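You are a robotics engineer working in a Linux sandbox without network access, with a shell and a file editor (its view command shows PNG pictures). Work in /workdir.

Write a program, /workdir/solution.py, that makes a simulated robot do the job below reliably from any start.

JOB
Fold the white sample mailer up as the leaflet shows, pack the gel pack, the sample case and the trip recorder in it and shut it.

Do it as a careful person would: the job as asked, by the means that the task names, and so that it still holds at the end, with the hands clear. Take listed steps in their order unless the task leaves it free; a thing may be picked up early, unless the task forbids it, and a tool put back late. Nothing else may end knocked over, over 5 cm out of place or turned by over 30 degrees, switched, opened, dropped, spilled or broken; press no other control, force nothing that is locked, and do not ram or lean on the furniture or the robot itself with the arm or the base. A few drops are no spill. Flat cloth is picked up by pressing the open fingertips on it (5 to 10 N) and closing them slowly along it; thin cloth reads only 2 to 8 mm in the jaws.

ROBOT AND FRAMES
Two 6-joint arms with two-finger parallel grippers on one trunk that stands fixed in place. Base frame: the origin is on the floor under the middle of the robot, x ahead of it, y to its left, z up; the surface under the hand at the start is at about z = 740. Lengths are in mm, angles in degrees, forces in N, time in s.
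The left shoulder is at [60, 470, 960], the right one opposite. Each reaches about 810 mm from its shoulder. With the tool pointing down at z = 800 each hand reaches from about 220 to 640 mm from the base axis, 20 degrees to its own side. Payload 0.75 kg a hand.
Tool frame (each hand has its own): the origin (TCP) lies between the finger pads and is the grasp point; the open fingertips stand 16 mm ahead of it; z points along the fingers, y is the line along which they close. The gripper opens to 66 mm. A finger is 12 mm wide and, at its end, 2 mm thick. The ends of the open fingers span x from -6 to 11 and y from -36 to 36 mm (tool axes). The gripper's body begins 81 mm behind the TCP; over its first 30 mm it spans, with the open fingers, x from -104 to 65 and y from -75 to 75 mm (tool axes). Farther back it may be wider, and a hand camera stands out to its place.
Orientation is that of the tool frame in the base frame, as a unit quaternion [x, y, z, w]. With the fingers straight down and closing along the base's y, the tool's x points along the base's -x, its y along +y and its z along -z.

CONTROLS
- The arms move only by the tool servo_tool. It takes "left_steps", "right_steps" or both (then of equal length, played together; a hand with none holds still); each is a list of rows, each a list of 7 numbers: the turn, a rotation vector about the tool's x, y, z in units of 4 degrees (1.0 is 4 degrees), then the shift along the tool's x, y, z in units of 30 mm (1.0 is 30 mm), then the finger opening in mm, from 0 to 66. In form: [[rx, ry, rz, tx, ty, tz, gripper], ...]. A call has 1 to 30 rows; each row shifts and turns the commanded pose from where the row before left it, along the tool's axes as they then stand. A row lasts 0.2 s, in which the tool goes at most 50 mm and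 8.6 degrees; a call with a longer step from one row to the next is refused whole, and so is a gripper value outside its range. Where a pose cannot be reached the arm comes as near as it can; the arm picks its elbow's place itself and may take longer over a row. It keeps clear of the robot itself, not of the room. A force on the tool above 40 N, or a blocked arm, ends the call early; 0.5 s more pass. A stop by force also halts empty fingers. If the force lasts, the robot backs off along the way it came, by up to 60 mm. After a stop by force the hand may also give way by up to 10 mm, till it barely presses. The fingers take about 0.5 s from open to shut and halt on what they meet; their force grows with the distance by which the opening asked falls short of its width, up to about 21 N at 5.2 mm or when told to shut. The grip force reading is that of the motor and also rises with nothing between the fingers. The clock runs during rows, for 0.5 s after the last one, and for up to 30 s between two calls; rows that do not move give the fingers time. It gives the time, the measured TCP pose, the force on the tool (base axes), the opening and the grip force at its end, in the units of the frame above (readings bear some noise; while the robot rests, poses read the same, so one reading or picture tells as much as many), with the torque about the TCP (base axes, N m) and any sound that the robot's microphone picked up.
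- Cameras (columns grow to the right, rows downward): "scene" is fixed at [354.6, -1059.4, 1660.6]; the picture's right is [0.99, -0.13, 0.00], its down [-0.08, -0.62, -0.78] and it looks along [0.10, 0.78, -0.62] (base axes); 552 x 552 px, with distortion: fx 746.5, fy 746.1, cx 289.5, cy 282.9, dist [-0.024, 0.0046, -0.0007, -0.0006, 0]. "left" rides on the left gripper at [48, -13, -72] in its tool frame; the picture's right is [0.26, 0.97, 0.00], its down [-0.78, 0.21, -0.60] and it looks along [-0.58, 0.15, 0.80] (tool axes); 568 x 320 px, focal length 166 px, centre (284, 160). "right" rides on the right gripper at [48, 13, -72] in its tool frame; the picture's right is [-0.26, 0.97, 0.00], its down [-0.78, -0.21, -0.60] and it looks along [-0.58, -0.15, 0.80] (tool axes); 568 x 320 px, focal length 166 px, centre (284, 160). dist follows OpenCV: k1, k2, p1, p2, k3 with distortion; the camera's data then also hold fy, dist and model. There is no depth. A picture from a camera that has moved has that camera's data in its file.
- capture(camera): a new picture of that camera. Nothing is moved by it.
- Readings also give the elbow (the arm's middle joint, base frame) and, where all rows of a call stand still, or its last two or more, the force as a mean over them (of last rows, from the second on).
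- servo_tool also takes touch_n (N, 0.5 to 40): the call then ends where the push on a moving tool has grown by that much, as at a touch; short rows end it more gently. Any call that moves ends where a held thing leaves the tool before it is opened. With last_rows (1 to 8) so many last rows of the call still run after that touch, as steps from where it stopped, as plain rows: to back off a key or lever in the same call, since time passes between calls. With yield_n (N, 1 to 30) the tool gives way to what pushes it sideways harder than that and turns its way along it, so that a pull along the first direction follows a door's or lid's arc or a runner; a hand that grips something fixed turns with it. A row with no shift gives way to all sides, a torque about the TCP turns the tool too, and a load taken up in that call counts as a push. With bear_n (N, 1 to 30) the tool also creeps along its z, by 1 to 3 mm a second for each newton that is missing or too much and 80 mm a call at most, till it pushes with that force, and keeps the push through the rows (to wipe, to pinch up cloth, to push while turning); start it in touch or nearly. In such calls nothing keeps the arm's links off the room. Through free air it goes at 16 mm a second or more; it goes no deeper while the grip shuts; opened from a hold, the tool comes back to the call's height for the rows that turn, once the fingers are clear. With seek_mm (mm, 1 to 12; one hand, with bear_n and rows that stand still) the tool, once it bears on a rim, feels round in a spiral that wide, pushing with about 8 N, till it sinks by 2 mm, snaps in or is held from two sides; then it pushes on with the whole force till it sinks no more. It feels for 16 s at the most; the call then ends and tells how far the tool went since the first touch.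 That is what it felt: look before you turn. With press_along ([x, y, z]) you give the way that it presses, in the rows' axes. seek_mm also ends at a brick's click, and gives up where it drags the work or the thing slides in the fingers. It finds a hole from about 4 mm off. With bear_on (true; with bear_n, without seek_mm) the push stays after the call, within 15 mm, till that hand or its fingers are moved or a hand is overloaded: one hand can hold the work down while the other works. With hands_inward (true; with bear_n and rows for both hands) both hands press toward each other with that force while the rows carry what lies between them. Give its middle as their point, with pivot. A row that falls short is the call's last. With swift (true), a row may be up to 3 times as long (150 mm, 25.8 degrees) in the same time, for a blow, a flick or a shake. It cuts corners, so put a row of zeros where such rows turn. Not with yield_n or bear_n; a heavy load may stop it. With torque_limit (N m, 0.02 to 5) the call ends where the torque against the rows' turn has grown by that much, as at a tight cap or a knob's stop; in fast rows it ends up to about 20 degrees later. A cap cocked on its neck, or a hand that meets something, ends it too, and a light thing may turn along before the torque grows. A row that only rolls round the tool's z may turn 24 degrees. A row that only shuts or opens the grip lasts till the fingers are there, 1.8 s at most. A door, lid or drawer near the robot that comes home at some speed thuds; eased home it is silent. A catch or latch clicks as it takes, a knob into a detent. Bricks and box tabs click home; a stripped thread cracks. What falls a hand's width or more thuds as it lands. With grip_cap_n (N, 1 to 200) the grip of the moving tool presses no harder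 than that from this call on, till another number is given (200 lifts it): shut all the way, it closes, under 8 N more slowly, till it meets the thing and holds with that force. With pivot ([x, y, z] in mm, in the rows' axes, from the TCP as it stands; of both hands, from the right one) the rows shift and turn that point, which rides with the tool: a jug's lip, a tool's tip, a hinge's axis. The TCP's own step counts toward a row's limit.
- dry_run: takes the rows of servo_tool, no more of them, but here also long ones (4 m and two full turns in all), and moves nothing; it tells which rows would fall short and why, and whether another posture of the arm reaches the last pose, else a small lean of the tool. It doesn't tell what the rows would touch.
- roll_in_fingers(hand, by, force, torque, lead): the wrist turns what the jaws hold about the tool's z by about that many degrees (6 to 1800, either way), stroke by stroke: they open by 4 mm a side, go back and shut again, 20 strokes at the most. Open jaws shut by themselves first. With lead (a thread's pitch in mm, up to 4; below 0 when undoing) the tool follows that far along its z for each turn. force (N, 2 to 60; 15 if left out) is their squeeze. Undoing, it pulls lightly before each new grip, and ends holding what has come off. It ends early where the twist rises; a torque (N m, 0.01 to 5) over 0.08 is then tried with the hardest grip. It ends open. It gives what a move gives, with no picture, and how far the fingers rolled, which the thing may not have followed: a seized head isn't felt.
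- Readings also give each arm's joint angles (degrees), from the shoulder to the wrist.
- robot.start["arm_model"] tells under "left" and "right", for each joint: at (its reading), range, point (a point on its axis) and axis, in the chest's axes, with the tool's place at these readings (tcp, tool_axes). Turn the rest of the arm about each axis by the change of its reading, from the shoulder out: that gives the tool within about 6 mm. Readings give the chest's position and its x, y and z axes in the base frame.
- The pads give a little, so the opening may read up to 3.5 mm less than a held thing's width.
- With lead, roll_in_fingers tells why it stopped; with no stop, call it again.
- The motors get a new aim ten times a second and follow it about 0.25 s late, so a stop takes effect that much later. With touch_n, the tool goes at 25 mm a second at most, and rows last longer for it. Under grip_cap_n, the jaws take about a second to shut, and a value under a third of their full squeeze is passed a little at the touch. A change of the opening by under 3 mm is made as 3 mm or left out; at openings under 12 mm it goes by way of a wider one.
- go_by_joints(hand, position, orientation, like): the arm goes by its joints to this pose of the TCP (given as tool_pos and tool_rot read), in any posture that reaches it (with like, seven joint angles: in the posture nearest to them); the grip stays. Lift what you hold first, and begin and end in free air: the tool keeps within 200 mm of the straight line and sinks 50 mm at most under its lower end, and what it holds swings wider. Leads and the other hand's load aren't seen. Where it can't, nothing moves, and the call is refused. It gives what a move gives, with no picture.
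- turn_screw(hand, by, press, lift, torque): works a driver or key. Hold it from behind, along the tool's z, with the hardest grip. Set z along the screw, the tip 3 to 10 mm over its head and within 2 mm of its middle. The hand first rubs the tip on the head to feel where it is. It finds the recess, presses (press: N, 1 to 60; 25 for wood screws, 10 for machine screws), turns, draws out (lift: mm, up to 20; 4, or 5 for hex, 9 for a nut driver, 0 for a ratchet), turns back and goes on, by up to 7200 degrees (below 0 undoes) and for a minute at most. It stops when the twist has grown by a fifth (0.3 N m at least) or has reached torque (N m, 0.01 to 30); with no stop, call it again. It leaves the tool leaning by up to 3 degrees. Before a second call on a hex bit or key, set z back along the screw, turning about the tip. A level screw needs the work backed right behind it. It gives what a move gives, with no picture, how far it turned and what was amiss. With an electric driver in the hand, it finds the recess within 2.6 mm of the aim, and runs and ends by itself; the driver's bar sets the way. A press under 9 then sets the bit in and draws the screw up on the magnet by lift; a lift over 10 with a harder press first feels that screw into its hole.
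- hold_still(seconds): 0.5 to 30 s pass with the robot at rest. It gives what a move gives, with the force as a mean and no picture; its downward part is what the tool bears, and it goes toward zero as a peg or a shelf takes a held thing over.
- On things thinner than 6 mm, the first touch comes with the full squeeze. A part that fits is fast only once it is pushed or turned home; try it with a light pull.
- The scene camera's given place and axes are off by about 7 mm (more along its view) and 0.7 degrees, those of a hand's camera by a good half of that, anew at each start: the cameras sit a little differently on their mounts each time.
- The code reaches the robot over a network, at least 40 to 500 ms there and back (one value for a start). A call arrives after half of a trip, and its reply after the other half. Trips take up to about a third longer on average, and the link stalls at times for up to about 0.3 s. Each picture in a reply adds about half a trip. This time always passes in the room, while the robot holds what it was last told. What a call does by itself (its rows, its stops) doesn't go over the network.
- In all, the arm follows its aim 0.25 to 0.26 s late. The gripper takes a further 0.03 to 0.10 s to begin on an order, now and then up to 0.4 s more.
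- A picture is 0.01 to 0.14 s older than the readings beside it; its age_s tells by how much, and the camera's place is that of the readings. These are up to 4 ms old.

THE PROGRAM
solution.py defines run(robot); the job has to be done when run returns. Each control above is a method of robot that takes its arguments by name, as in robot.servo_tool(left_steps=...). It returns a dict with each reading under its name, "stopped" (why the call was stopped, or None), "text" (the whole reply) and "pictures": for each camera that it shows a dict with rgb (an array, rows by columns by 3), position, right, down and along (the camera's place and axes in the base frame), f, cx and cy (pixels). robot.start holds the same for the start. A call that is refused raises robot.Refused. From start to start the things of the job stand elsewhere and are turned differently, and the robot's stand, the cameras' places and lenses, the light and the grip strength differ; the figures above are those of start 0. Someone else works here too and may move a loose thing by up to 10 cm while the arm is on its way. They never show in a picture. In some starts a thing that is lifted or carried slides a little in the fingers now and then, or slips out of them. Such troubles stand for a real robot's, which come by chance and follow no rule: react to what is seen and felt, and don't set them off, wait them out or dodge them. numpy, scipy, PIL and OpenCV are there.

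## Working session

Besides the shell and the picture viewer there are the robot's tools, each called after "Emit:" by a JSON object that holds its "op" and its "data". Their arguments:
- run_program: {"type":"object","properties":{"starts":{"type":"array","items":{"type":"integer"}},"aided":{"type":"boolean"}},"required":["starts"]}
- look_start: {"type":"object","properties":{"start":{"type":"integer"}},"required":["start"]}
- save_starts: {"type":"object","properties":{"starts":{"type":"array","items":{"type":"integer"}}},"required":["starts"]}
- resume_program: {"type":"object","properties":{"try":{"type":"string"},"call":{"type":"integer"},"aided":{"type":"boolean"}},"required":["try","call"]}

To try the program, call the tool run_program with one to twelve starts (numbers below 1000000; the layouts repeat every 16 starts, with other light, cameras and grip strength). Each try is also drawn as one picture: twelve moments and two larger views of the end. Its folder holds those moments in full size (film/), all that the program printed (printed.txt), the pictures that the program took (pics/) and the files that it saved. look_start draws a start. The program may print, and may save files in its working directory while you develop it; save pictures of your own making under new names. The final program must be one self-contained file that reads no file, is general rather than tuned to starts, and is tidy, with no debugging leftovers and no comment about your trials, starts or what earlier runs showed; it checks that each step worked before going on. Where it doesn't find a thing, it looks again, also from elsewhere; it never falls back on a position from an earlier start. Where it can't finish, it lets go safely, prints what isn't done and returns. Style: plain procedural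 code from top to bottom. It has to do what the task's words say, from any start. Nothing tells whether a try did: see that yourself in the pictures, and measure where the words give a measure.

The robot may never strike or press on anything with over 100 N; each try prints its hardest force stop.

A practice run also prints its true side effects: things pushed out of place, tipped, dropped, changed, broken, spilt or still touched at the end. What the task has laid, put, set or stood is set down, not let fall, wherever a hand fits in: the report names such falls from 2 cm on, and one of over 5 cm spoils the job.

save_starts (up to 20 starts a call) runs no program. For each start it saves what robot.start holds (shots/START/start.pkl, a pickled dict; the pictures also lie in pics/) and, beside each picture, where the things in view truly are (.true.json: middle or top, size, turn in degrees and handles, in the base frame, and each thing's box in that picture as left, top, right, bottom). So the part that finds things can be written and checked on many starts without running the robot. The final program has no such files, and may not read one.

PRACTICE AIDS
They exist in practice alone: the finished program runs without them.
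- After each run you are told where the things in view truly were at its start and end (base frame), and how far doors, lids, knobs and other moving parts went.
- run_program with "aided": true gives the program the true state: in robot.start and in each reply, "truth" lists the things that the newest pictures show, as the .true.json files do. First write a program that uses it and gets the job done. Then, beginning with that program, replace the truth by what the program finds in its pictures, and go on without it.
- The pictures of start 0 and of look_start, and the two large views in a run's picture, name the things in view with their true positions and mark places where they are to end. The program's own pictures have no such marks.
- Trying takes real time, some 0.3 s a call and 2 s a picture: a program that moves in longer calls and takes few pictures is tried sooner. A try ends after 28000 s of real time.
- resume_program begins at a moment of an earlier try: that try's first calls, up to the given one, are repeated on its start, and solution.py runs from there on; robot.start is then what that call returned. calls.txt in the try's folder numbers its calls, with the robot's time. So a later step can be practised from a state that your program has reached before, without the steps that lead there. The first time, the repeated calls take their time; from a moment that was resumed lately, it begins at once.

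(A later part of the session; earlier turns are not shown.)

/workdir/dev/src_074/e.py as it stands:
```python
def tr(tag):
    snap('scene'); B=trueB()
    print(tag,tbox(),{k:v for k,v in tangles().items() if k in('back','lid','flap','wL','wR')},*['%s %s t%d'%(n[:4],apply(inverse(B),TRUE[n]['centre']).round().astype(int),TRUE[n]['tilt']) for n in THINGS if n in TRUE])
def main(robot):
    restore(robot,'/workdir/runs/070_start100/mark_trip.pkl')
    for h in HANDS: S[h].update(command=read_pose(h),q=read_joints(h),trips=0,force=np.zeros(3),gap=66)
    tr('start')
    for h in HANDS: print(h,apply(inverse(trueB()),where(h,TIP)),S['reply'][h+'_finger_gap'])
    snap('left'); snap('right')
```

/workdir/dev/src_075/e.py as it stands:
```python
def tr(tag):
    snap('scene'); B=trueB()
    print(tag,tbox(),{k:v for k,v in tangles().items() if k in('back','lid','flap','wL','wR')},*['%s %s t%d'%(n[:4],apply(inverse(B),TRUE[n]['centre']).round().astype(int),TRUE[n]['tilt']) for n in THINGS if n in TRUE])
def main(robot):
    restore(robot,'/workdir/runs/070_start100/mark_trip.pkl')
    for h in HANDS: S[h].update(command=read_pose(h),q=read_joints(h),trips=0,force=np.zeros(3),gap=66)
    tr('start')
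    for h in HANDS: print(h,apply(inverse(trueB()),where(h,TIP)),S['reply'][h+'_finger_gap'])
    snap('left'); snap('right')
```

```bash
cd /workdir; cat src/z_dev.py; cat src/e.py; cat dev/mock.py; cat dev/t47.py; cat dev/ld.py
```

```text
# ---- dev only
import pickle, time, glob, os
np.set_printoptions(precision=1,suppress=True,linewidth=200)
LOG=[]; LAST={}; DBG=[]; TRUE={}; MOCK=False; CHEAT=False
def dbg(*a): DBG.append(' '.join(str(b) for b in a))
def say(*a): dbg(*a); print(*a)
class Spy:
    def __init__(s,robot,n=0): s.r=robot; s.n=n; s.start=robot.start; s.Refused=robot.Refused; s.tag=''; s.note(robot.start)
    def note(s,r):
        for t in r.get('truth') or []: TRUE[t['name']]=dict(t,n=s.n)
        if r.get('truth'): TRUE['_']=r['truth']
    def __getattr__(s,k):
        f=getattr(s.r,k)
        def g(**kw):
            s.n+=1; r=f(**kw); s.note(r)
            if r.get('stopped'): say(s.n,'STOP',r['stopped'][:90],who())
            odd=[x for x in (r.get('text') or '').split('\n') if x.strip() and x.split(':')[0] not in r and k!='capture']
            if odd and not r.get('stopped'): dbg(s.n,'TEXT',' / '.join(odd)[:300],who())
            if r.get('heard'): say(s.n,'HEARD',repr(r['heard']),who())
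            if k=='capture':
                c=kw['camera']
                LOG.append(dict(cam=c,tag=who(),pic=r['pictures'][c],truth=r.get('truth'),angles=tangles(),B=trueB(),r={a:b for a,b in S['reply'].items() if a not in('pictures','truth')},n=s.n,S=state()))
            return r
        return g
def who():
    import inspect
    names=[f.function for f in inspect.stack(0)]
    return '<'.join([n for n in names[:names.index('main') if 'main' in names else None] if n not in('who','g','play','drive','follow','work','braced','take','<lambda>','dsurvey','steps')][:3])
def state():
    import copy
    return copy.deepcopy({k:v for k,v in S.items() if k not in('robot','reply')})
def savelog(): pickle.dump(LOG,open('log.pkl','wb')); open('dbg.txt','w').write('\n'.join(DBG)+'\n')
def snap(c): return S['robot'].capture(camera=c)['pictures'][c]
def mark(name):
    pickle.dump((S['robot'].n,state(),dict(TRUE)),open('mark_%s.pkl'%name,'wb')); dbg('MARK',name,S['robot'].n,'t=%d'%S['reply']['time_s']); MARKS.append('%s:%d'%(name,S['robot'].n))
MARKS=[]
def restore(robot,path):
    n,st,*t=pickle.load(open(path,'rb')); S.update(things={},clicks=0,room=700); S.update(st); TRUE.update(*t); S.update(robot=Spy(robot,n),reply=robot.start); [S[h].setdefault('taken',None) for h in HANDS]
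SHORT={'left side':'sL','right side':'sR','left front ear':'feL','right front ear':'feR','left back ear':'beL','right back ear':'beR','front wall':'front','wall top':'top','inner wall':'inner','back wall':'back','lid':'lid','left lid wing':'wL','right lid wing':'wR','lid flap':'flap'}
LONG={v:k.replace('lid wing','wing').replace('lid flap','flap') for k,v in SHORT.items()}
def tangles(): return {SHORT[n[20:]]:t['now'] for n,t in TRUE.items() if 'now' in t}
def tbox():
    t=TRUE.get('white sample mailer')
    return t and (t['centre'],t['yaw'],t['tilt'])
def trueB():
    T={t['name'][20:]:t for t in TRUE.get('_',[]) if t['name'].startswith('white')}
    m=TRUE.get('white sample mailer')
    if m is None: return None
    a=np.radians(m['yaw']); B=pose(turn(EZ,m['yaw']),[*m['centre'][:2],740])
    piv={'back wall':(0,56.6),'front wall':(0,-56.6),'left side':(-91.5,0),'right side':(91.5,0)}; A=tangles()
    if abs(A.get('lid',9))+abs(A.get('back',9))<3: piv['lid flap']=(0,202.7); piv['lid']=(0,99.7);piv['left lid wing']=(-87,151.4);piv['right lid wing']=(87,151.4)
    A=[piv[k] for k in piv if k in T]; Bq=[T[k]['pivot'][:2] for k in piv if k in T]
    if len(A)>1:
        A=np.array(A,float);Bq=np.array(Bq,float); a0=A-A.mean(0); b0=Bq-Bq.mean(0)
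        num=(a0[:,0]*b0[:,1]-a0[:,1]*b0[:,0]).sum()+8000*np.sin(a); den=(a0*b0).sum()+8000*np.cos(a); a=np.arctan2(num,den)
        B[:3,:3]=turn(EZ,np.degrees(a)); B[:2,3]=Bq.mean(0)-B[:2,:2]@A.mean(0)
    return B
def sh(h,on=(0,0,16),tag='',B=None):
    B=mailer() if B is None else B; r=S['reply']; I=inverse(B)
    on=np.array(on,float); f=lambda v:' '.join('%.1f'%a for a in v); t=tbox(); A=tangles()
    ch={k:v for k,v in A.items() if abs(v-LAST.get(k,0))>0.9}; LAST.update(ch)
    dbg(S['robot'].n,tag,h[0],'w',f(apply(I@aim(h),on)),'| at',f(apply(I,where(h,on))),'| F',' '.join('%d'%a for a in I[:3,:3]@np.array(r[h+'_wrist_force'])),'g%.1f'%r[h+'_grip_force'],'|',t and '%d %d %d t%d'%(*t[0][:2],t[1],t[2]),' '.join('%s=%.1f'%kv for kv in ch.items()))
def cheat():
    B=trueB(); believe('mailer',[*B[:2,3],heading(B[:3,0])],[1,1,0.5])
    for k,v in tangles().items(): believe(LONG[k],v,2 if abs(v)>2 else .1)
def errors():
    B=trueB()
    if B is None: return 'est %s %s'%(S['x'][AT['mailer']],{k:round(angle_of(n)) for k,n in LONG.items() if abs(angle_of(n))>2})
    d=difference(B,mailer())
    return 'err %.1f %.1f %.1f '%(d[0],d[1],d[5])+' '.join('%s %d/%d'%(k,angle_of(LONG[k]),v) for k,v in tangles().items() if abs(angle_of(LONG[k])-v)>2.5)
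_survey=survey; _locate=locate; _spot=spot_thing
def survey(hand,*panels,**kw):
    n=len(LOG)
    try: _survey(hand,*panels,**kw)
    finally:
        for l in LOG[n:]: l['panels']=panels
        dbg(S['robot'].n,'survey',hand[0],*panels,errors())
def locate(view,far=(),panels=(),least=0.3):
    ok=_locate(view,far,panels,least)
    if not ok or far or 'calibrate' in who(): dbg(S['robot'].n,'locate',view['camera'],far,ok,view['res'],errors())
    return ok
def spot_thing(view,name):
    P=_spot(view,name); t=TRUE.get(name)
    dbg(S['robot'].n,'spot',view['camera'],name,'q%.2f'%view['res'],None if P is None else (P[:2,3],round(heading(P[:3,0]))),t and (t['centre'],t['yaw']+90,t['tilt']))
    return P
STEPS=[('cal',calibrate),('clear',clear_table),('sides',fold_sides),('ears',fold_ears),('rolled',fold_front),('open',lambda:attempt(raise_back,'left')),('flap',fold_wings_and_flap),
       ('gel',lambda:attempt(pack,'gel pack')),('sample',lambda:attempt(pack,'sample case')),('trip',lambda:attempt(pack,'trip recorder')),('shut',lambda:attempt(shut,'left'))]
full=run
def steps(after=None,last='shut'):
    names=[n for n,_ in STEPS]
    for n,f in STEPS[names.index(after)+1 if after else 0:names.index(last)+1]:
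        f(); mark(n)
def run(robot):
    try: main(robot)
    except Exception as e:
        import traceback; say('EXC',repr(e),[(f.name,f.lineno) for f in traceback.extract_tb(e.__traceback__)][2:])
    finally: savelog(); print(*MARKS)
def main(robot):
    restore(robot,'/workdir/runs/075_start100/mark_rolled.pkl')
    steps('rolled','shut')
"""kinematic mock: python3 dev/mock.py [start]; prints hand-hand clearance and lowest body point"""
import sys,pickle,json,copy,os,numpy as np
from scipy.spatial import cKDTree
G={}; exec(open('/workdir/solution.py').read(),G)
k=int(sys.argv[1]) if len(sys.argv)>1 else 1
def box(x,y,z,s=12):
    g=[np.linspace(a,b,int((b-a)/s)+2) for a,b in (x,y,z)]
    return np.stack(np.meshgrid(*g),-1).reshape(-1,3)
def cloud(h,gap):
    sy=-13 if h=='left' else 13
    body=[box((-32,32),(-76,76),(-100,-72)),box((-38,25),(-30,30),(-215,-100)),box((-122,-40),(-24,24),(-138,-104)),box((32,67),(sy-13,sy+13),(-90,-62))]
    f=[]
    for s in(1,-1):
        for z in np.arange(16,-72,-6):
            t=min((16-z)/56,1)
            for x in np.linspace(-1-24*t,9+21*t,4):
                for y in (8*t,2+25*t): f.append((x,s*(gap/2+y),z))
    return np.vstack(body),np.array(f)
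class Mock:
    class Refused(Exception): pass
    def __init__(s):
        s.start=pickle.load(open(f'/workdir/shots/{k}/start.pkl','rb'))
        t=json.load(open(f'/workdir/shots/{k}/pics/000_scene.true.json')); s.start['truth']=t['things'] if isinstance(t,dict) else t
        s.r=copy.deepcopy(s.start); s.T={h:G['pose'](G['Rotation'].from_quat(s.r[h+'_tool_rot']).as_matrix(),s.r[h+'_tool_pos']) for h in('left','right')}; s.n=0
    def put(s,h,T,q=None):
        J=np.array(s.r[h+'_joint angles']); s.T[h]=T
        J[G['JOINTS']],e=G['backward'](h,T,J[G['JOINTS']] if q is None else q)
        s.r[h+'_joint angles']=list(J); s.r[h+'_tool_pos']=list(T[:3,3]); s.r[h+'_tool_rot']=list(G['Rotation'].from_matrix(T[:3,:3]).as_quat())
    def servo_tool(s,**kw):
        n=max(len(kw.get(h+'_steps',[])) for h in s.T); assert n<=30; near=999; low=999; far=0; pitch=99; s.n+=1
        for i in range(n):
            P={}
            for h in s.T:
                rows=kw.get(h+'_steps')
                if rows:
                    r=np.array(rows[i]); assert np.linalg.norm(r[:3])*4<=8.6 and np.linalg.norm(r[3:6])*30<=50 and 0<=r[6]<=66,r
                    s.put(h,s.T[h]@G['twist'](np.r_[r[3:6]*30,r[:3]*4])); s.r[h+'_finger_gap']=r[6]; pitch=min(pitch,s.r[h+'_joint angles'][5])
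        if pitch<12: print('   !! call',G['S']['robot'].n,'pitch %d'%pitch)
        s.r['time_s']+=0.2*n+0.5
        return copy.copy(s.r)
    def hold_still(s,seconds): return copy.copy(s.r)
    def capture(s,camera): return {'pictures':{camera:s.start['pictures'][camera]},'truth':s.start['truth']}
os.makedirs('/tmp/mock',exist_ok=True); os.chdir('/tmp/mock')
_loc=G['locate']; _res=G['restore']
G['locate']=lambda *a,**k: True; G['shows_contents']=lambda v:False
TH={}
for f in __import__('glob').glob(f'/workdir/shots/{k}/pics/000_*.true.json'):
    t=json.load(open(f)); TH.update({a['name']:a for a in (t['things'] if isinstance(t,dict) else t)})
TH.setdefault('trip recorder',dict(centre=[450,-300],yaw=0))
def spot(v,n):
    P=G['S']['things'].get(n); t=TH[n]
    return P if P is not None else G['pose'](G['turn']([0,0,1],t['yaw']+90),[*t['centre'][:2],740])
G['spot_thing']=spot; G['holds']=lambda h,n:True; G['grip_as_seen']=lambda h,n,g:g
_bel=G['believe']
def believe(key,v,s):
    if key=='mailer' and list(v)==[400,0,0]: m=TH['white sample mailer']; v=[*m['centre'][:2],m['yaw']]
    if key in('left side','right side') and v==86:
        for e in(' front ear',' back ear'): _bel(key[:-5]+e,-25,1)
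    _bel(key,v,s)
G['believe']=believe
_pt=G['press_tabs_home']
def pt(h): G['S']['clicks']=2; _pt(h)
G['press_tabs_home']=pt; G['find_fingers']=lambda v:0; G['view_of']=lambda c,p:{}
def restore(robot,path):
    _res(robot,path); S=G['S']
    for h in robot.T: robot.put(h,S[h]['command'],S[h]['q']); robot.r[h+'_finger_gap']=S[h]['gap']
    S['reply']=copy.copy(robot.r)
_tb=G['take_bearings']; G['take_bearings']=lambda h:None
G['leaflet_foot']=lambda v:[714,648,624,678,650,660,642,660,720,663,625,696,633,663,762,660][k%16]
_bc=G['break_crease']
def bc(*a): _bc(*a); return True
G['break_crease']=bc
G['restore']=restore; G['sh']=lambda *a,**k:None; G['cheat']=lambda:None; G['MOCK']=True
class Any(dict):
    def get(s,k,d=None): return 90
    def __missing__(s,k): return 90

_drive=G['drive']; SEEN={}
def card():
    out=[]
    for n,T in G['panel_poses'](G['S']['x']).items():
        o=np.array(G['PANELS'][n][3],float); g=np.stack(np.meshgrid(*[np.linspace(a,b,int((b-a)/5)+2) for a,b in zip(o.min(0)+.1,o.max(0)-.1)]),-1).reshape(-1,2)
        g=g[G['inside'](g,o)]; out.append(G['apply'](G['mailer']()@T,np.c_[g,np.full(len(g),1.5)]))
    return cKDTree(np.vstack(out))
def drive(plans,rest=2,lead=1):
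    S=G['S']; near=low=999; far=0; plat=999; tree=card(); bc=fc=999; who=sys._getframe(1).f_code.co_name
    for i in range(max(map(len,plans.values()))):
        P={}
        for h in G['HANDS']:
            q,_,gap=plans[h][min(i,len(plans[h])-1)] if h in plans else (S[h]['q'],0,S[h]['gap'])
            b,f=cloud(h,gap); P[h]=G['apply'](G['true_pose'](h,q),np.vstack([b,f])); low=min(low,P[h][:len(b),2].min()-740); far=max(far,(P[h][:,0]-0.45*(P[h][:,2]-740)).max())
            if h in plans:
                d=tree.query(P[h])[0]; bc=min(bc,d[:len(b)].min()); fc=min(fc,d[len(b):].min())
            plat=min(plat,np.maximum(P[h][:,0]-180,P[h][:,2]-850).min())
        near=min(near,cKDTree(P['left']).query(P['right'])[0].min())
    W=G['who']().replace('drive<','')
    if os.environ.get('CMD') and any(np.linalg.norm(p[-1][1][:2])>3 for p in plans.values()):
        n2=999
        for i in range(max(map(len,plans.values()))):
            P={}
            for h in G['HANDS']:
                q,f,gap=plans[h][min(i,len(plans[h])-1)] if h in plans else (S[h]['q'],0,S[h]['gap'])
                if h in plans and np.linalg.norm(f*[1,1,0])>0 and f[2]>-15: q=q+G['give'](h,q,f)
                P[h]=G['apply'](G['true_pose'](h,q),np.vstack(cloud(h,gap)))
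            n2=min(n2,cKDTree(P['left']).query(P['right'])[0].min())
        if n2<25: print('   cmd',S['robot'].n+1,W,'hands %d -> %d'%(near,n2))
    if 'shut' in W and 'survey' not in W: bc=fc=99
    if (near<20 or low<25 or far>G['S']['room'] or plat<12 or bc<10 or (who=='travel' and fc<15)) and (near<16 or SEEN.setdefault(W.split('<')[-1]+str(G['S']['robot'].n//12),[G['S']['robot'].n])[0]==G['S']['robot'].n): print('   !! call',S['robot'].n+1,G['who']().replace('drive<',''),'hands %d low %d leaflet %d platform %d body-card %d fingers-card %d'%(near,low,far,plat,bc,fc))
    ok=_drive(plans,rest,lead); r=S['reply']
    for h in G['HANDS']:
        T=G['forward'](h,S[h]['q'])[0]; r[h+'_tool_pos']=list(T[:3,3]); r[h+'_tool_rot']=list(G['Rotation'].from_matrix(T[:3,:3]).as_quat())
    return ok
G['drive']=drive
m=Mock(); G['run'](m); print('time',round(m.r['time_s']),'calls',m.n)
exec(open('/workdir/dev/ld.py').read())
import sys
L=logof(int(sys.argv[1]),int(sys.argv[2])); ims=[]
for l in L:
    if l['n'] in map(int,sys.argv[3:]):
        v=enter(l); ok=_locate(v,None,l.get('panels',()),0.6)
        ims.append(label(overlay(v,1),'%d %s %s'%(l['n'],l.get('panels'),v['res'])))
        for p,(a,s) in v.get('scan',{}).items(): print(l['n'],p,round(angle_of(p),1),' '.join('%d:%.1f'%z for z in zip(a[::2],np.convolve(s,[.25,.5,.25],'same')[::2])))
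grid(ims,2)
for f in ('a_core','b_vision','c_steps','z_dev'): exec(compile(open(f'/workdir/src/{f}.py').read(),f,'exec'))
def fresh(k):
    class R: start=pickle.load(open(f'/workdir/shots/{k%16}/start.pkl','rb'))
    begin(R); return R.start
def rundir(n,k=None): return sorted(glob.glob('/workdir/runs/%03d_start%s'%(n,'*' if k is None else k)))[0]
def logof(n,k=None): return pickle.load(open(rundir(n,k)+'/log.pkl','rb'))
def enter(l):
    import copy
    S.update(copy.deepcopy(l['S'])); S['reply']=l['r']; return view_of(l['cam'],l['pic'])
def grid(ims,cols,name='/workdir/v/a.png'):
    ims=list(ims)
    while len(ims)%cols: ims.append(ims[0]*0)
    cv2.imwrite(name,np.vstack([np.hstack(ims[i:i+cols]) for i in range(0,len(ims),cols)]))
def bright(v,sc=1):
    im=(255*(v['rgb'][:,:,::-1]/255.)**0.8).astype(np.uint8)
    return cv2.resize(im,None,fx=sc,fy=sc,interpolation=cv2.INTER_CUBIC)
def overlay(v,sc=1,x=None,crop=None):
    x=S['x'] if x is None else x; im=bright(v,sc)
    mis,_=match_edges(v,x,2,~family([])); shown,good,px=v['dbg']; r=np.full(len(px),9.); 
    if good.any(): r[good]=abs(mis(x))
    for u,s,e in zip(px,shown,r):
        if s: cv2.circle(im,tuple(int(a) for a in ((u+.5)*sc-.5)*4),int(2+1*sc),(0,200,0) if e<.8 else (0,0,255),-1,cv2.LINE_AA,2)
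    return im
def label(im,t): cv2.putText(im,t,(4,14),0,.45,(0,255,255),1,cv2.LINE_AA); return im
```

```bash
cd /workdir; cut -c1-190 runs/077_start100/dbg.txt | head -110
```

```text
290 survey r err -2.7 4.3 -0.0 top 89/93 inner 89/85
293 pinch 8.6 r w 20.0 -53.1 25.5 | at 20.6 -53.3 25.8 | F 2 1 1 g28.5 | 427 -51 0 t0 feR=89.5 front=89.4 top=93.2 inner=87.4 sR=89.9 beR=82.4 feL=89.5 sL=89.9 beL=82.6
296 survey l err -4.0 3.3 -0.1 top 89/93
bend left wing [999, np.float64(81.66088661656576)]
297 tipped r w 19.1 -65.6 24.8 | at 20.4 -64.5 24.0 | F 0 -1 0 g27.9 | 423 -55 -12 t28 
300 gripped 2.0 l w -108.0 139.1 106.5 | at -107.6 139.2 106.5 | F 0 0 0 g27.9 | 421 -55 -12 t28 
301 untipped l w -108.0 134.0 78.9 | at -106.8 135.1 79.1 | F -1 3 0 g27.9 | 424 -51 -11 t3 front=90.6 beR=83.4 back=30.0 lid=12.0 beL=83.5
302 bend l w -108.0 98.6 102.4 | at -108.1 98.3 102.5 | F -8 7 1 g28.5 | 423 -50 -10 t1 beR=86.9 back=56.8 lid=10.5 wL=-1.1 beL=87.0
303 bend l w -108.0 57.0 110.5 | at -107.1 55.5 110.7 | F -6 10 1 g28.1 | 423 -50 -10 t0 front=89.4 beR=88.8 back=80.7 lid=11.5 beL=88.8
304 bend l w -108.0 42.8 109.5 | at -106.4 40.5 110.7 | F -8 13 1 g27.4 | 423 -50 -10 t0 back=88.1 lid=12.5 wL=-2.2
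306 bent l w -108.0 42.8 109.5 | at -107.9 39.8 110.2 | F 4 -4 2 g28.0 | 421 -49 -10 t0 back=90.0 lid=11.1
308 off l w -118.4 172.5 143.8 | at -116.7 171.2 146.1 | F 4 -1 0 g0.0 | 422 -49 -11 t0 beR=86.2 back=46.7 lid=0.6 wL=-1.1 beL=86.2
310 survey l back wall err -4.2 2.4 -0.2 top 89/92 beR 82/86 beL 83/86
MARK open 310 t=808
313 survey l back wall left wing err -4.4 1.4 -0.2 top 89/92 beR 82/86 beL 83/86
bend left wing [999, np.float64(151.5633724150208)]
316 gripped 2.0 l w -111.0 132.3 80.5 | at -111.9 133.2 79.9 | F -3 0 0 g27.5 | 426 -50 -27 t0 back=45.8 wL=-0.2
317 bend l w -109.3 125.7 86.6 | at -109.4 125.5 86.7 | F -2 0 -5 g28.2 | 426 -50 -27 t0 lid=1.8 wL=20.5
318 bend l w -104.3 120.0 91.8 | at -104.1 120.7 91.4 | F -10 1 2 g28.0 | 427 -51 -27 t0 lid=0.1 wL=42.9
319 bend l w -96.8 116.1 95.4 | at -96.1 117.0 95.2 | F -12 3 2 g28.4 | 427 -51 -27 t0 lid=1.6 wL=65.2
320 bend l w -87.9 114.6 96.8 | at -87.5 116.0 96.1 | F -13 2 2 g28.2 | 427 -51 -27 t0 back=44.5 lid=2.7 wL=87.2
321 bend l w -78.8 115.7 95.9 | at -78.4 117.2 95.2 | F -14 2 0 g27.9 | 427 -51 -27 t0 wL=109.4
322 bend l w -71.0 119.1 92.7 | at -70.3 121.0 91.9 | F -18 2 2 g28.3 | 427 -51 -28 t0 wL=131.4
323 bend l w -65.4 124.5 87.7 | at -65.9 127.6 85.6 | F -24 4 2 g28.2 | 428 -53 -27 t0 flap=-13.4 lid=-4.1 wL=145.5
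325 bent l w -65.4 124.5 87.7 | at -65.5 127.2 86.0 | F -7 3 0 g28.3 | 428 -53 -27 t0 back=45.7
327 off l w -89.0 136.3 168.6 | at -90.1 137.3 164.8 | F 1 0 -1 g0.1 | 428 -53 -27 t0 back=43.1 flap=-1.3 lid=0.9 wL=86.2
329 survey l back wall left wing err -4.7 2.2 -0.2 top 89/92 beR 82/86 beL 83/86
332 survey l back wall right wing err -0.9 3.9 -0.4 top 89/92 beR 82/86 beL 83/86
bend right wing [999, np.float64(30.941651983655582)]
335 gripped 2.0 l w 111.0 135.8 76.9 | at 110.4 136.7 75.4 | F 0 1 0 g27.3 | 418 -50 27 t0 
336 bend l w 109.3 129.5 83.4 | at 109.8 130.3 81.7 | F -1 1 -4 g28.4 | 418 -50 26 t0 wR=19.1
337 bend l w 104.3 124.1 88.9 | at 105.6 125.5 86.8 | F 1 0 -5 g28.0 | 418 -50 26 t0 wR=41.2
338 bend l w 96.9 120.4 92.7 | at 98.4 121.0 91.0 | F 8 -14 -2 g28.1 | 419 -50 26 t0 wR=63.6
339 bend l w 87.9 118.9 94.2 | at 89.4 119.3 92.7 | F 5 -12 -1 g27.7 | 419 -50 26 t0 wR=85.9 lid=1.9
340 bend l w 78.8 119.9 93.2 | at 80.3 120.2 91.7 | F 5 -12 -2 g28.2 | 419 -50 26 t0 wR=108.1 back=42.1
341 bend l w 71.0 123.2 89.8 | at 71.5 123.4 88.2 | F 3 -14 -3 g27.9 | 419 -50 26 t0 wR=130.6
342 bend l w 65.4 128.3 84.6 | at 68.9 130.5 81.2 | F 2 -11 -7 g27.9 | 420 -50 26 t0 wR=149.6 flap=-17.1 lid=-1.1
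344 bent l w 65.4 128.3 84.6 | at 68.9 130.7 81.6 | F 0 0 -2 g27.9 | 420 -50 26 t0 flap=-14.9
346 off l w 89.0 144.0 164.8 | at 89.2 144.7 159.3 | F 1 -3 -2 g0.0 | 419 -50 27 t0 wR=87.6 back=43.9 flap=-5.2 lid=0.1
348 survey l back wall right wing err -0.9 4.6 -0.3 top 89/92 beR 82/86 wR 91/87 flap 0/-5 lid 2/0 beL 83/86
351 locate left None False [(0.83, 237)] err -4.2 2.8 -0.4 top 89/92 beR 82/86 wR 91/87 flap 0/-5 lid 3/0 beL 83/86
351 locate left (110, 32) False [(0.84, 237), (0.85, 237), (0.84, 237), (0.43, 265), (0.49, 266)] err -4.2 2.8 -0.4 top 89/92 beR 82/86 wR 91/87 flap 0/-5 lid 3/0 beL 83/86
351 locate left (180, 180) False [(0.84, 237), (0.85, 237), (0.84, 237), (0.32, 295), (0.43, 265)] err -4.2 2.8 -0.4 top 89/92 beR 82/86 wR 91/87 flap 0/-5 lid 3/0 beL 83/86
353 survey l back wall flap err -4.8 2.9 0.0 top 89/92 beR 82/86 wR 91/87 flap 25/-5 beL 83/86
bend flap [np.float64(162.52625391962712), np.float64(49.22629030958956)]
356 gripped 2.0 l w -20.0 165.6 113.5 | at -20.5 164.7 114.2 | F 1 0 2 g27.8 | 428 -51 -14 t0 back=42.1 flap=22.8 lid=2.8
357 bend l w -20.0 166.9 109.0 | at -19.5 166.1 109.9 | F -11 7 2 g28.3 | 428 -50 -14 t0 back=38.5 flap=44.4
358 bend l w -20.0 167.9 103.2 | at -19.9 165.9 104.3 | F -11 9 1 g27.9 | 428 -50 -14 t0 back=36.0 flap=65.6
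359 bend l w -20.0 168.9 96.0 | at -20.3 166.1 96.8 | F -11 10 2 g27.9 | 428 -50 -14 t0 back=33.7 flap=87.3
360 bend l w -20.0 169.3 93.4 | at -20.9 166.6 93.5 | F -12 11 2 g28.1 | 428 -50 -13 t0 back=32.8 flap=94.4
362 bent l w -20.0 169.3 93.4 | at -21.2 166.7 93.4 | F 0 -2 0 g28.4 | 428 -50 -13 t0 
364 off l w -39.4 150.5 185.9 | at -40.8 151.1 181.4 | F -3 3 -5 g0.0 | 428 -50 -13 t0 back=40.6 flap=54.8 lid=0.8
366 survey l back wall flap err -5.2 3.8 0.2 top 89/92 beR 82/86 wR 90/87 flap 44/54 lid 3/0
MARK flap 370 t=935
373 spot left gel pack q1.00 (array([478.9, 441.4]), 91) ([483.0, 438.0, 751.0], -89.0, 0)
375 survey l err -3.3 3.6 0.3 beR 82/86 wR 91/87 flap 45/54 lid 4/0
377 spot left gel pack q0.98 (array([478.2, 441.8]), 89) ([483.0, 438.0, 751.0], -89.0, 0)
378 down l w 0.0 0.0 9.0 | at -1.8 0.7 9.0 | F 0 2 0 g0.0 | 419 -47 1 t0 top=91.6
379 picked 43.2 l w 0.0 0.0 9.0 | at -1.9 0.7 9.1 | F 0 2 -1 g27.7 | 419 -47 1 t0 
in hand [ 4.9  0.  -6.   0.  -2.3 -0. ] [0.6, 1.0, 0.99, 1.0, 0.94, 0.9] 0
387 put l w -51.0 10.0 12.1 | at -49.5 12.1 12.8 | F -3 7 1 g28.0 | 419 -47 1 t0 
390 spot left gel pack q0.92 (array([367. , -39.7]), 95) ([369.0, -40.0, 754.0], 93.0, 0)
MARK gel 391 t=981
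394 spot right sample case q1.00 (array([ 576.6, -444.7]), 88) ([576.0, -447.0, 752.0], 270.0, 0)
396 survey r err -1.8 4.2 0.1 beR 82/86 wR 91/87 flap 45/54 lid 4/0
398 spot right sample case q1.00 (array([ 572.7, -445.3]), 90) ([576.0, -447.0, 752.0], 270.0, 0)
399 down r w -0.0 0.0 11.0 | at 0.9 -0.1 8.8 | F 0 0 0 g0.0 | 417 -47 1 t0 
400 picked 43.2 r w -0.0 0.0 11.0 | at 1.4 -0.6 8.7 | F 0 -5 0 g28.7 | 417 -47 1 t0 
in hand [ 2.2  0.  -1.  -0.  -3.3  0. ] [0.6, 0.75, 0.74, 0.75] 1
408 put r w 6.0 7.6 14.1 | at 6.6 6.2 14.7 | F -7 -9 2 g27.7 | 417 -47 1 t0 
411 spot right sample case q1.00 (array([423.1, -38.6]), 89) ([426.0, -42.0, 755.0], 91.0, 0)
MARK sample 412 t=1025
414 spot right trip recorder q0.99 (array([ 479.5, -445.2]), 93) ([479.0, -449.0, 749.0], -90.0, 0)
416 survey r err -1.7 4.2 -0.0 beR 82/86 wR 91/87 flap 45/54 lid 4/0
418 spot right trip recorder q1.00 (array([ 476.6, -446.6]), 90) ([479.0, -449.0, 749.0], -90.0, 0)
419 down r w -0.0 0.0 7.0 | at 1.4 0.2 6.1 | F -1 6 0 g0.0 | 417 -47 1 t0 
420 picked 31.0 r w -0.0 0.0 7.0 | at 2.0 -0.2 6.2 | F 0 0 0 g27.5 | 417 -47 1 t0 
in hand [-0.9  0.  -1.3  0.   1.7  0. ] [0.6, 0.74, 0.72, 0.62] 1
428 put r w 53.0 10.3 10.0 | at 54.4 9.2 8.3 | F -9 -9 1 g27.6 | 418 -47 1 t0 
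431 spot right trip recorder q1.00 (array([470.5, -34.8]), 91) ([473.0, -39.0, 752.0], 91.0, 0)
MARK trip 432 t=1064
434 survey r err -4.2 4.6 -0.4 beR 82/86 wR 91/87 flap 45/54 lid 4/0
436 claw r w -0.0 -56.3 40.3 | at -1.0 -57.0 37.0 | F -1 1 16 g7.9 | 424 -48 2 t0 
438 behind l w -0.0 156.7 32.7 | at 1.5 157.3 31.4 | F -1 1 0 g0.0 | 424 -48 2 t0 back=46.1
439 lid 88 10 l w 0.0 74.6 73.5 | at -2.7 74.7 70.9 | F -8 8 4 g0.1 | 424 -48 2 t0 beR=90.0 back=90.6 lid=4.9 beL=90.0
440 lid 90 30 l w -0.0 53.7 67.9 | at 1.7 57.1 62.9 | F -7 11 4 g0.0 | 424 -48 2 t0 front=90.4 lid=26.1
441 lid 90 52 l w -0.0 39.0 56.5 | at 1.8 42.1 50.5 | F -7 10 6 g0.1 | 424 -48 2 t0 lid=52.2
442 alone l w -0.0 39.0 56.5 | at 1.1 44.0 47.0 | F 0 0 0 g0.6 | 424 -49 2 t0 front=89.3 lid=54.7
443 ready r w -0.0 -94.0 46.3 | at -1.5 -93.5 43.5 | F 1 1 -2 g0.0 | 424 -50 1 t0 lid=71.2
444 horn 14.9 r w -0.0 -76.0 46.2 | at -1.4 -76.3 43.4 | F -9 -6 2 g0.1 | 425 -50 1 t0 flap=62.1
445 horn 14.5 r w -0.0 -68.0 47.2 | at -0.2 -70.5 44.5 | F -9 -8 1 g0.0 | 426 -51 1 t0 flap=76.1 lid=67.8
446 horn 14.2 r w -0.0 -61.0 47.3 | at 0.1 -63.8 43.5 | F -9 -11 0 g0.1 | 426 -52 2 t0 flap=90.3 lid=66.0
447 horn 15.2 r w -0.0 -52.0 45.8 | at 1.4 -53.9 44.1 | F -8 -14 1 g0.7 | 427 -52 1 t0 front=90.6 flap=107.0 lid=64.0
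448 horn 14.9 r w -0.0 -50.0 38.3 | at -3.3 -49.9 33.2 | F -8 -11 5 g0.1 | 423 -47 1 t0 front=89.3 top=90.6 inner=88.5 flap=105.0 lid=70.1
449 press l w -0.0 38.9 44.8 | at -1.6 36.6 40.2 | F 6 -7 10 g0.6 | 423 -47 1 t0 back=85.1 flap=99.0 lid=78.1 beL=89.1
450 press7 l w -0.0 36.5 37.8 | at -0.9 35.4 33.3 | F -2 3 9 g0.0 | 424 -48 1 t0 back=86.1 lid=84.9 wL=87.3
450 press r w -0.0 -50.0 38.3 | at -2.1 -51.8 32.8 | F 0 0 0 g0.1 | 424 -48 1 t0 
451 press10 l w -0.0 36.5 37.8 | at -1.5 36.6 30.5 | F 2 -4 9 g0.0 | 424 -48 1 t0 lid=87.7
451 press r w -0.0 -50.0 38.3 | at -2.3 -51.5 32.7 | F 0 0 0 g0.2 | 424 -48 1 t0 
452 captured l w -0.0 36.5 37.8 | at -3.5 36.2 29.2 | F 0 -2 4 g0.1 | 422 -49 0 t0 flap=89.3 lid=89.2
453 shut l w -0.0 31.3 30.1 | at -1.0 32.4 26.3 | F -10 11 9 g1.1 | 424 -52 0 t0 back=90.6 flap=87.1 lid=93.1 beL=90.7
461 survey r err -2.7 4.7 -0.1 beR 82/89 wR 91/87 beL 83/89
463 home r w 1.0 -24.5 87.9 | at 0.7 -24.3 87.4 | F -3 -3 0 g21.6 | 425 -52 0 t0 back=87.2 flap=83.6 lid=95.8 beL=89.3
464 home r w 1.0 -24.5 67.9 | at 2.0 -24.0 68.0 | F 0 0 0 g21.9 | 425 -52 0 t0 
465 home r w 1.0 -24.5 60.9 | at -3.3 -28.6 49.4 | F 1 0 0 g22.1 | 425 -52 0 t0 
466 home r w 1.0 -24.5 54.9 | at -6.0 -29.4 39.8 | F 0 0 2 g21.6 | 425 -52 0 t0 
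467 home r w 1.0 -24.5 48.9 | at -4.8 -28.9 39.8 | F -8 -8 7 g22.1 | 425 -51 0 t0 
468 home r w 1.0 -24.5 43.9 | at -2.6 -26.4 39.7 | F -4 -2 11 g21.9 | 428 -49 0 t0 
474 survey r err -2.5 4.0 -0.1 feR 86/89 beR 82/89 wR 91/87 beL 83/89
MARK shut 475 t=1160
```

```bash
cd /workdir; ls runs | tail -30; ls dev; cat dev/t48.py; cat dev/sub.py
```

```text
069_start105
069_start108
069_start109
069_start110
069_start96
069_start97
069_start98
069_start99
070_start100
070_start102
070_start103
070_start104
070_start110
070_start116
070_start97
070_start98
071_start100
072_start100
073_start100
074_start112
074_start114
074_start116
074_start119
074_start120
074_start122
074_start123
074_start127
075_start100
076_start100
077_start100
an.py
b_vision_outline.py
c_steps_076.py
cal.pkl
cal.py
cal2.py
col.py
e.py
e052.py
e056.py
env.py
f1.py
f2.py
final_066.py
final_069.py
final_074.py
final_075.py
frc.py
geom.py
lay.py
ld.py
lib0.py
m1.py
mock.py
montage.py
rect.py
rect2.py
sheet.py
src_056
src_057
src_061
src_062
src_066
src_070
src_074
src_075
sub.py
t1.py
t10.py
t11.py
t12.py
t13.py
t14.py
t15.py
t16.py
t17.py
t18.py
t2.py
t3.py
t30.py
t31.py
t32.py
t33.py
t34.py
t35.py
t36.py
t4.py
t40.py
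t41.py
t42.py
t43.py
t44.py
t45.py
t46.py
t47.py
t48.py
t5.py
t6.py
t7.py
t8.py
t9.py
vis0.py
src=open('/workdir/dev/t44.py').read().split("for px,py,yaw in")[0]; exec(src)
def both(f):
    r=[f(sign) for sign in (1,-1)]; r=[rate('left',[shifted(P[0],-60*P[0][:3,2])]+P) for P in r]
    return ' | '.join('%3d %s'%o for o in r if o[0]>-5)
for px,py,yaw in ((420,-45,0),(420,-45,12),(420,-45,25),(420,-45,-12)):
  setup(px,py,yaw); believe('lid',2,1); print('==',px,py,yaw)
  for tau,X in ((0,0),(15,-20),(30,-40),(45,-50)):
    for low in (33,): print('flap',tau,low,both(lambda sign:sweep('flap',placed(axes([sin(tau),-cos(tau),0],sign*EZ),[X,214,1.5],TIP),{},{'flap':95,'back wall':low})[::2]))
for wing,s in (('left wing',-1),('right wing',1)):
  for yaw in (25*s,30*s,35*s):
    setup(420,-45,yaw); believe('lid',2,1)
    for tau in (26,34):
        print(wing,yaw,tau,both(lambda sign:sweep(wing,placed(axes([-s*sin(tau),-cos(tau),0],sign*EZ),[111*s,166,1.5],TIP),{},{wing:152})[::2]))
def sub(path, pairs):
    path=path if '/' in path else '/workdir/src/'+path
    s=open(path).read()
    for a,b in pairs:
        assert s.count(a)==1,(s.count(a),a)
        s=s.replace(a,b)
    open(path,'w').write(s)
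```

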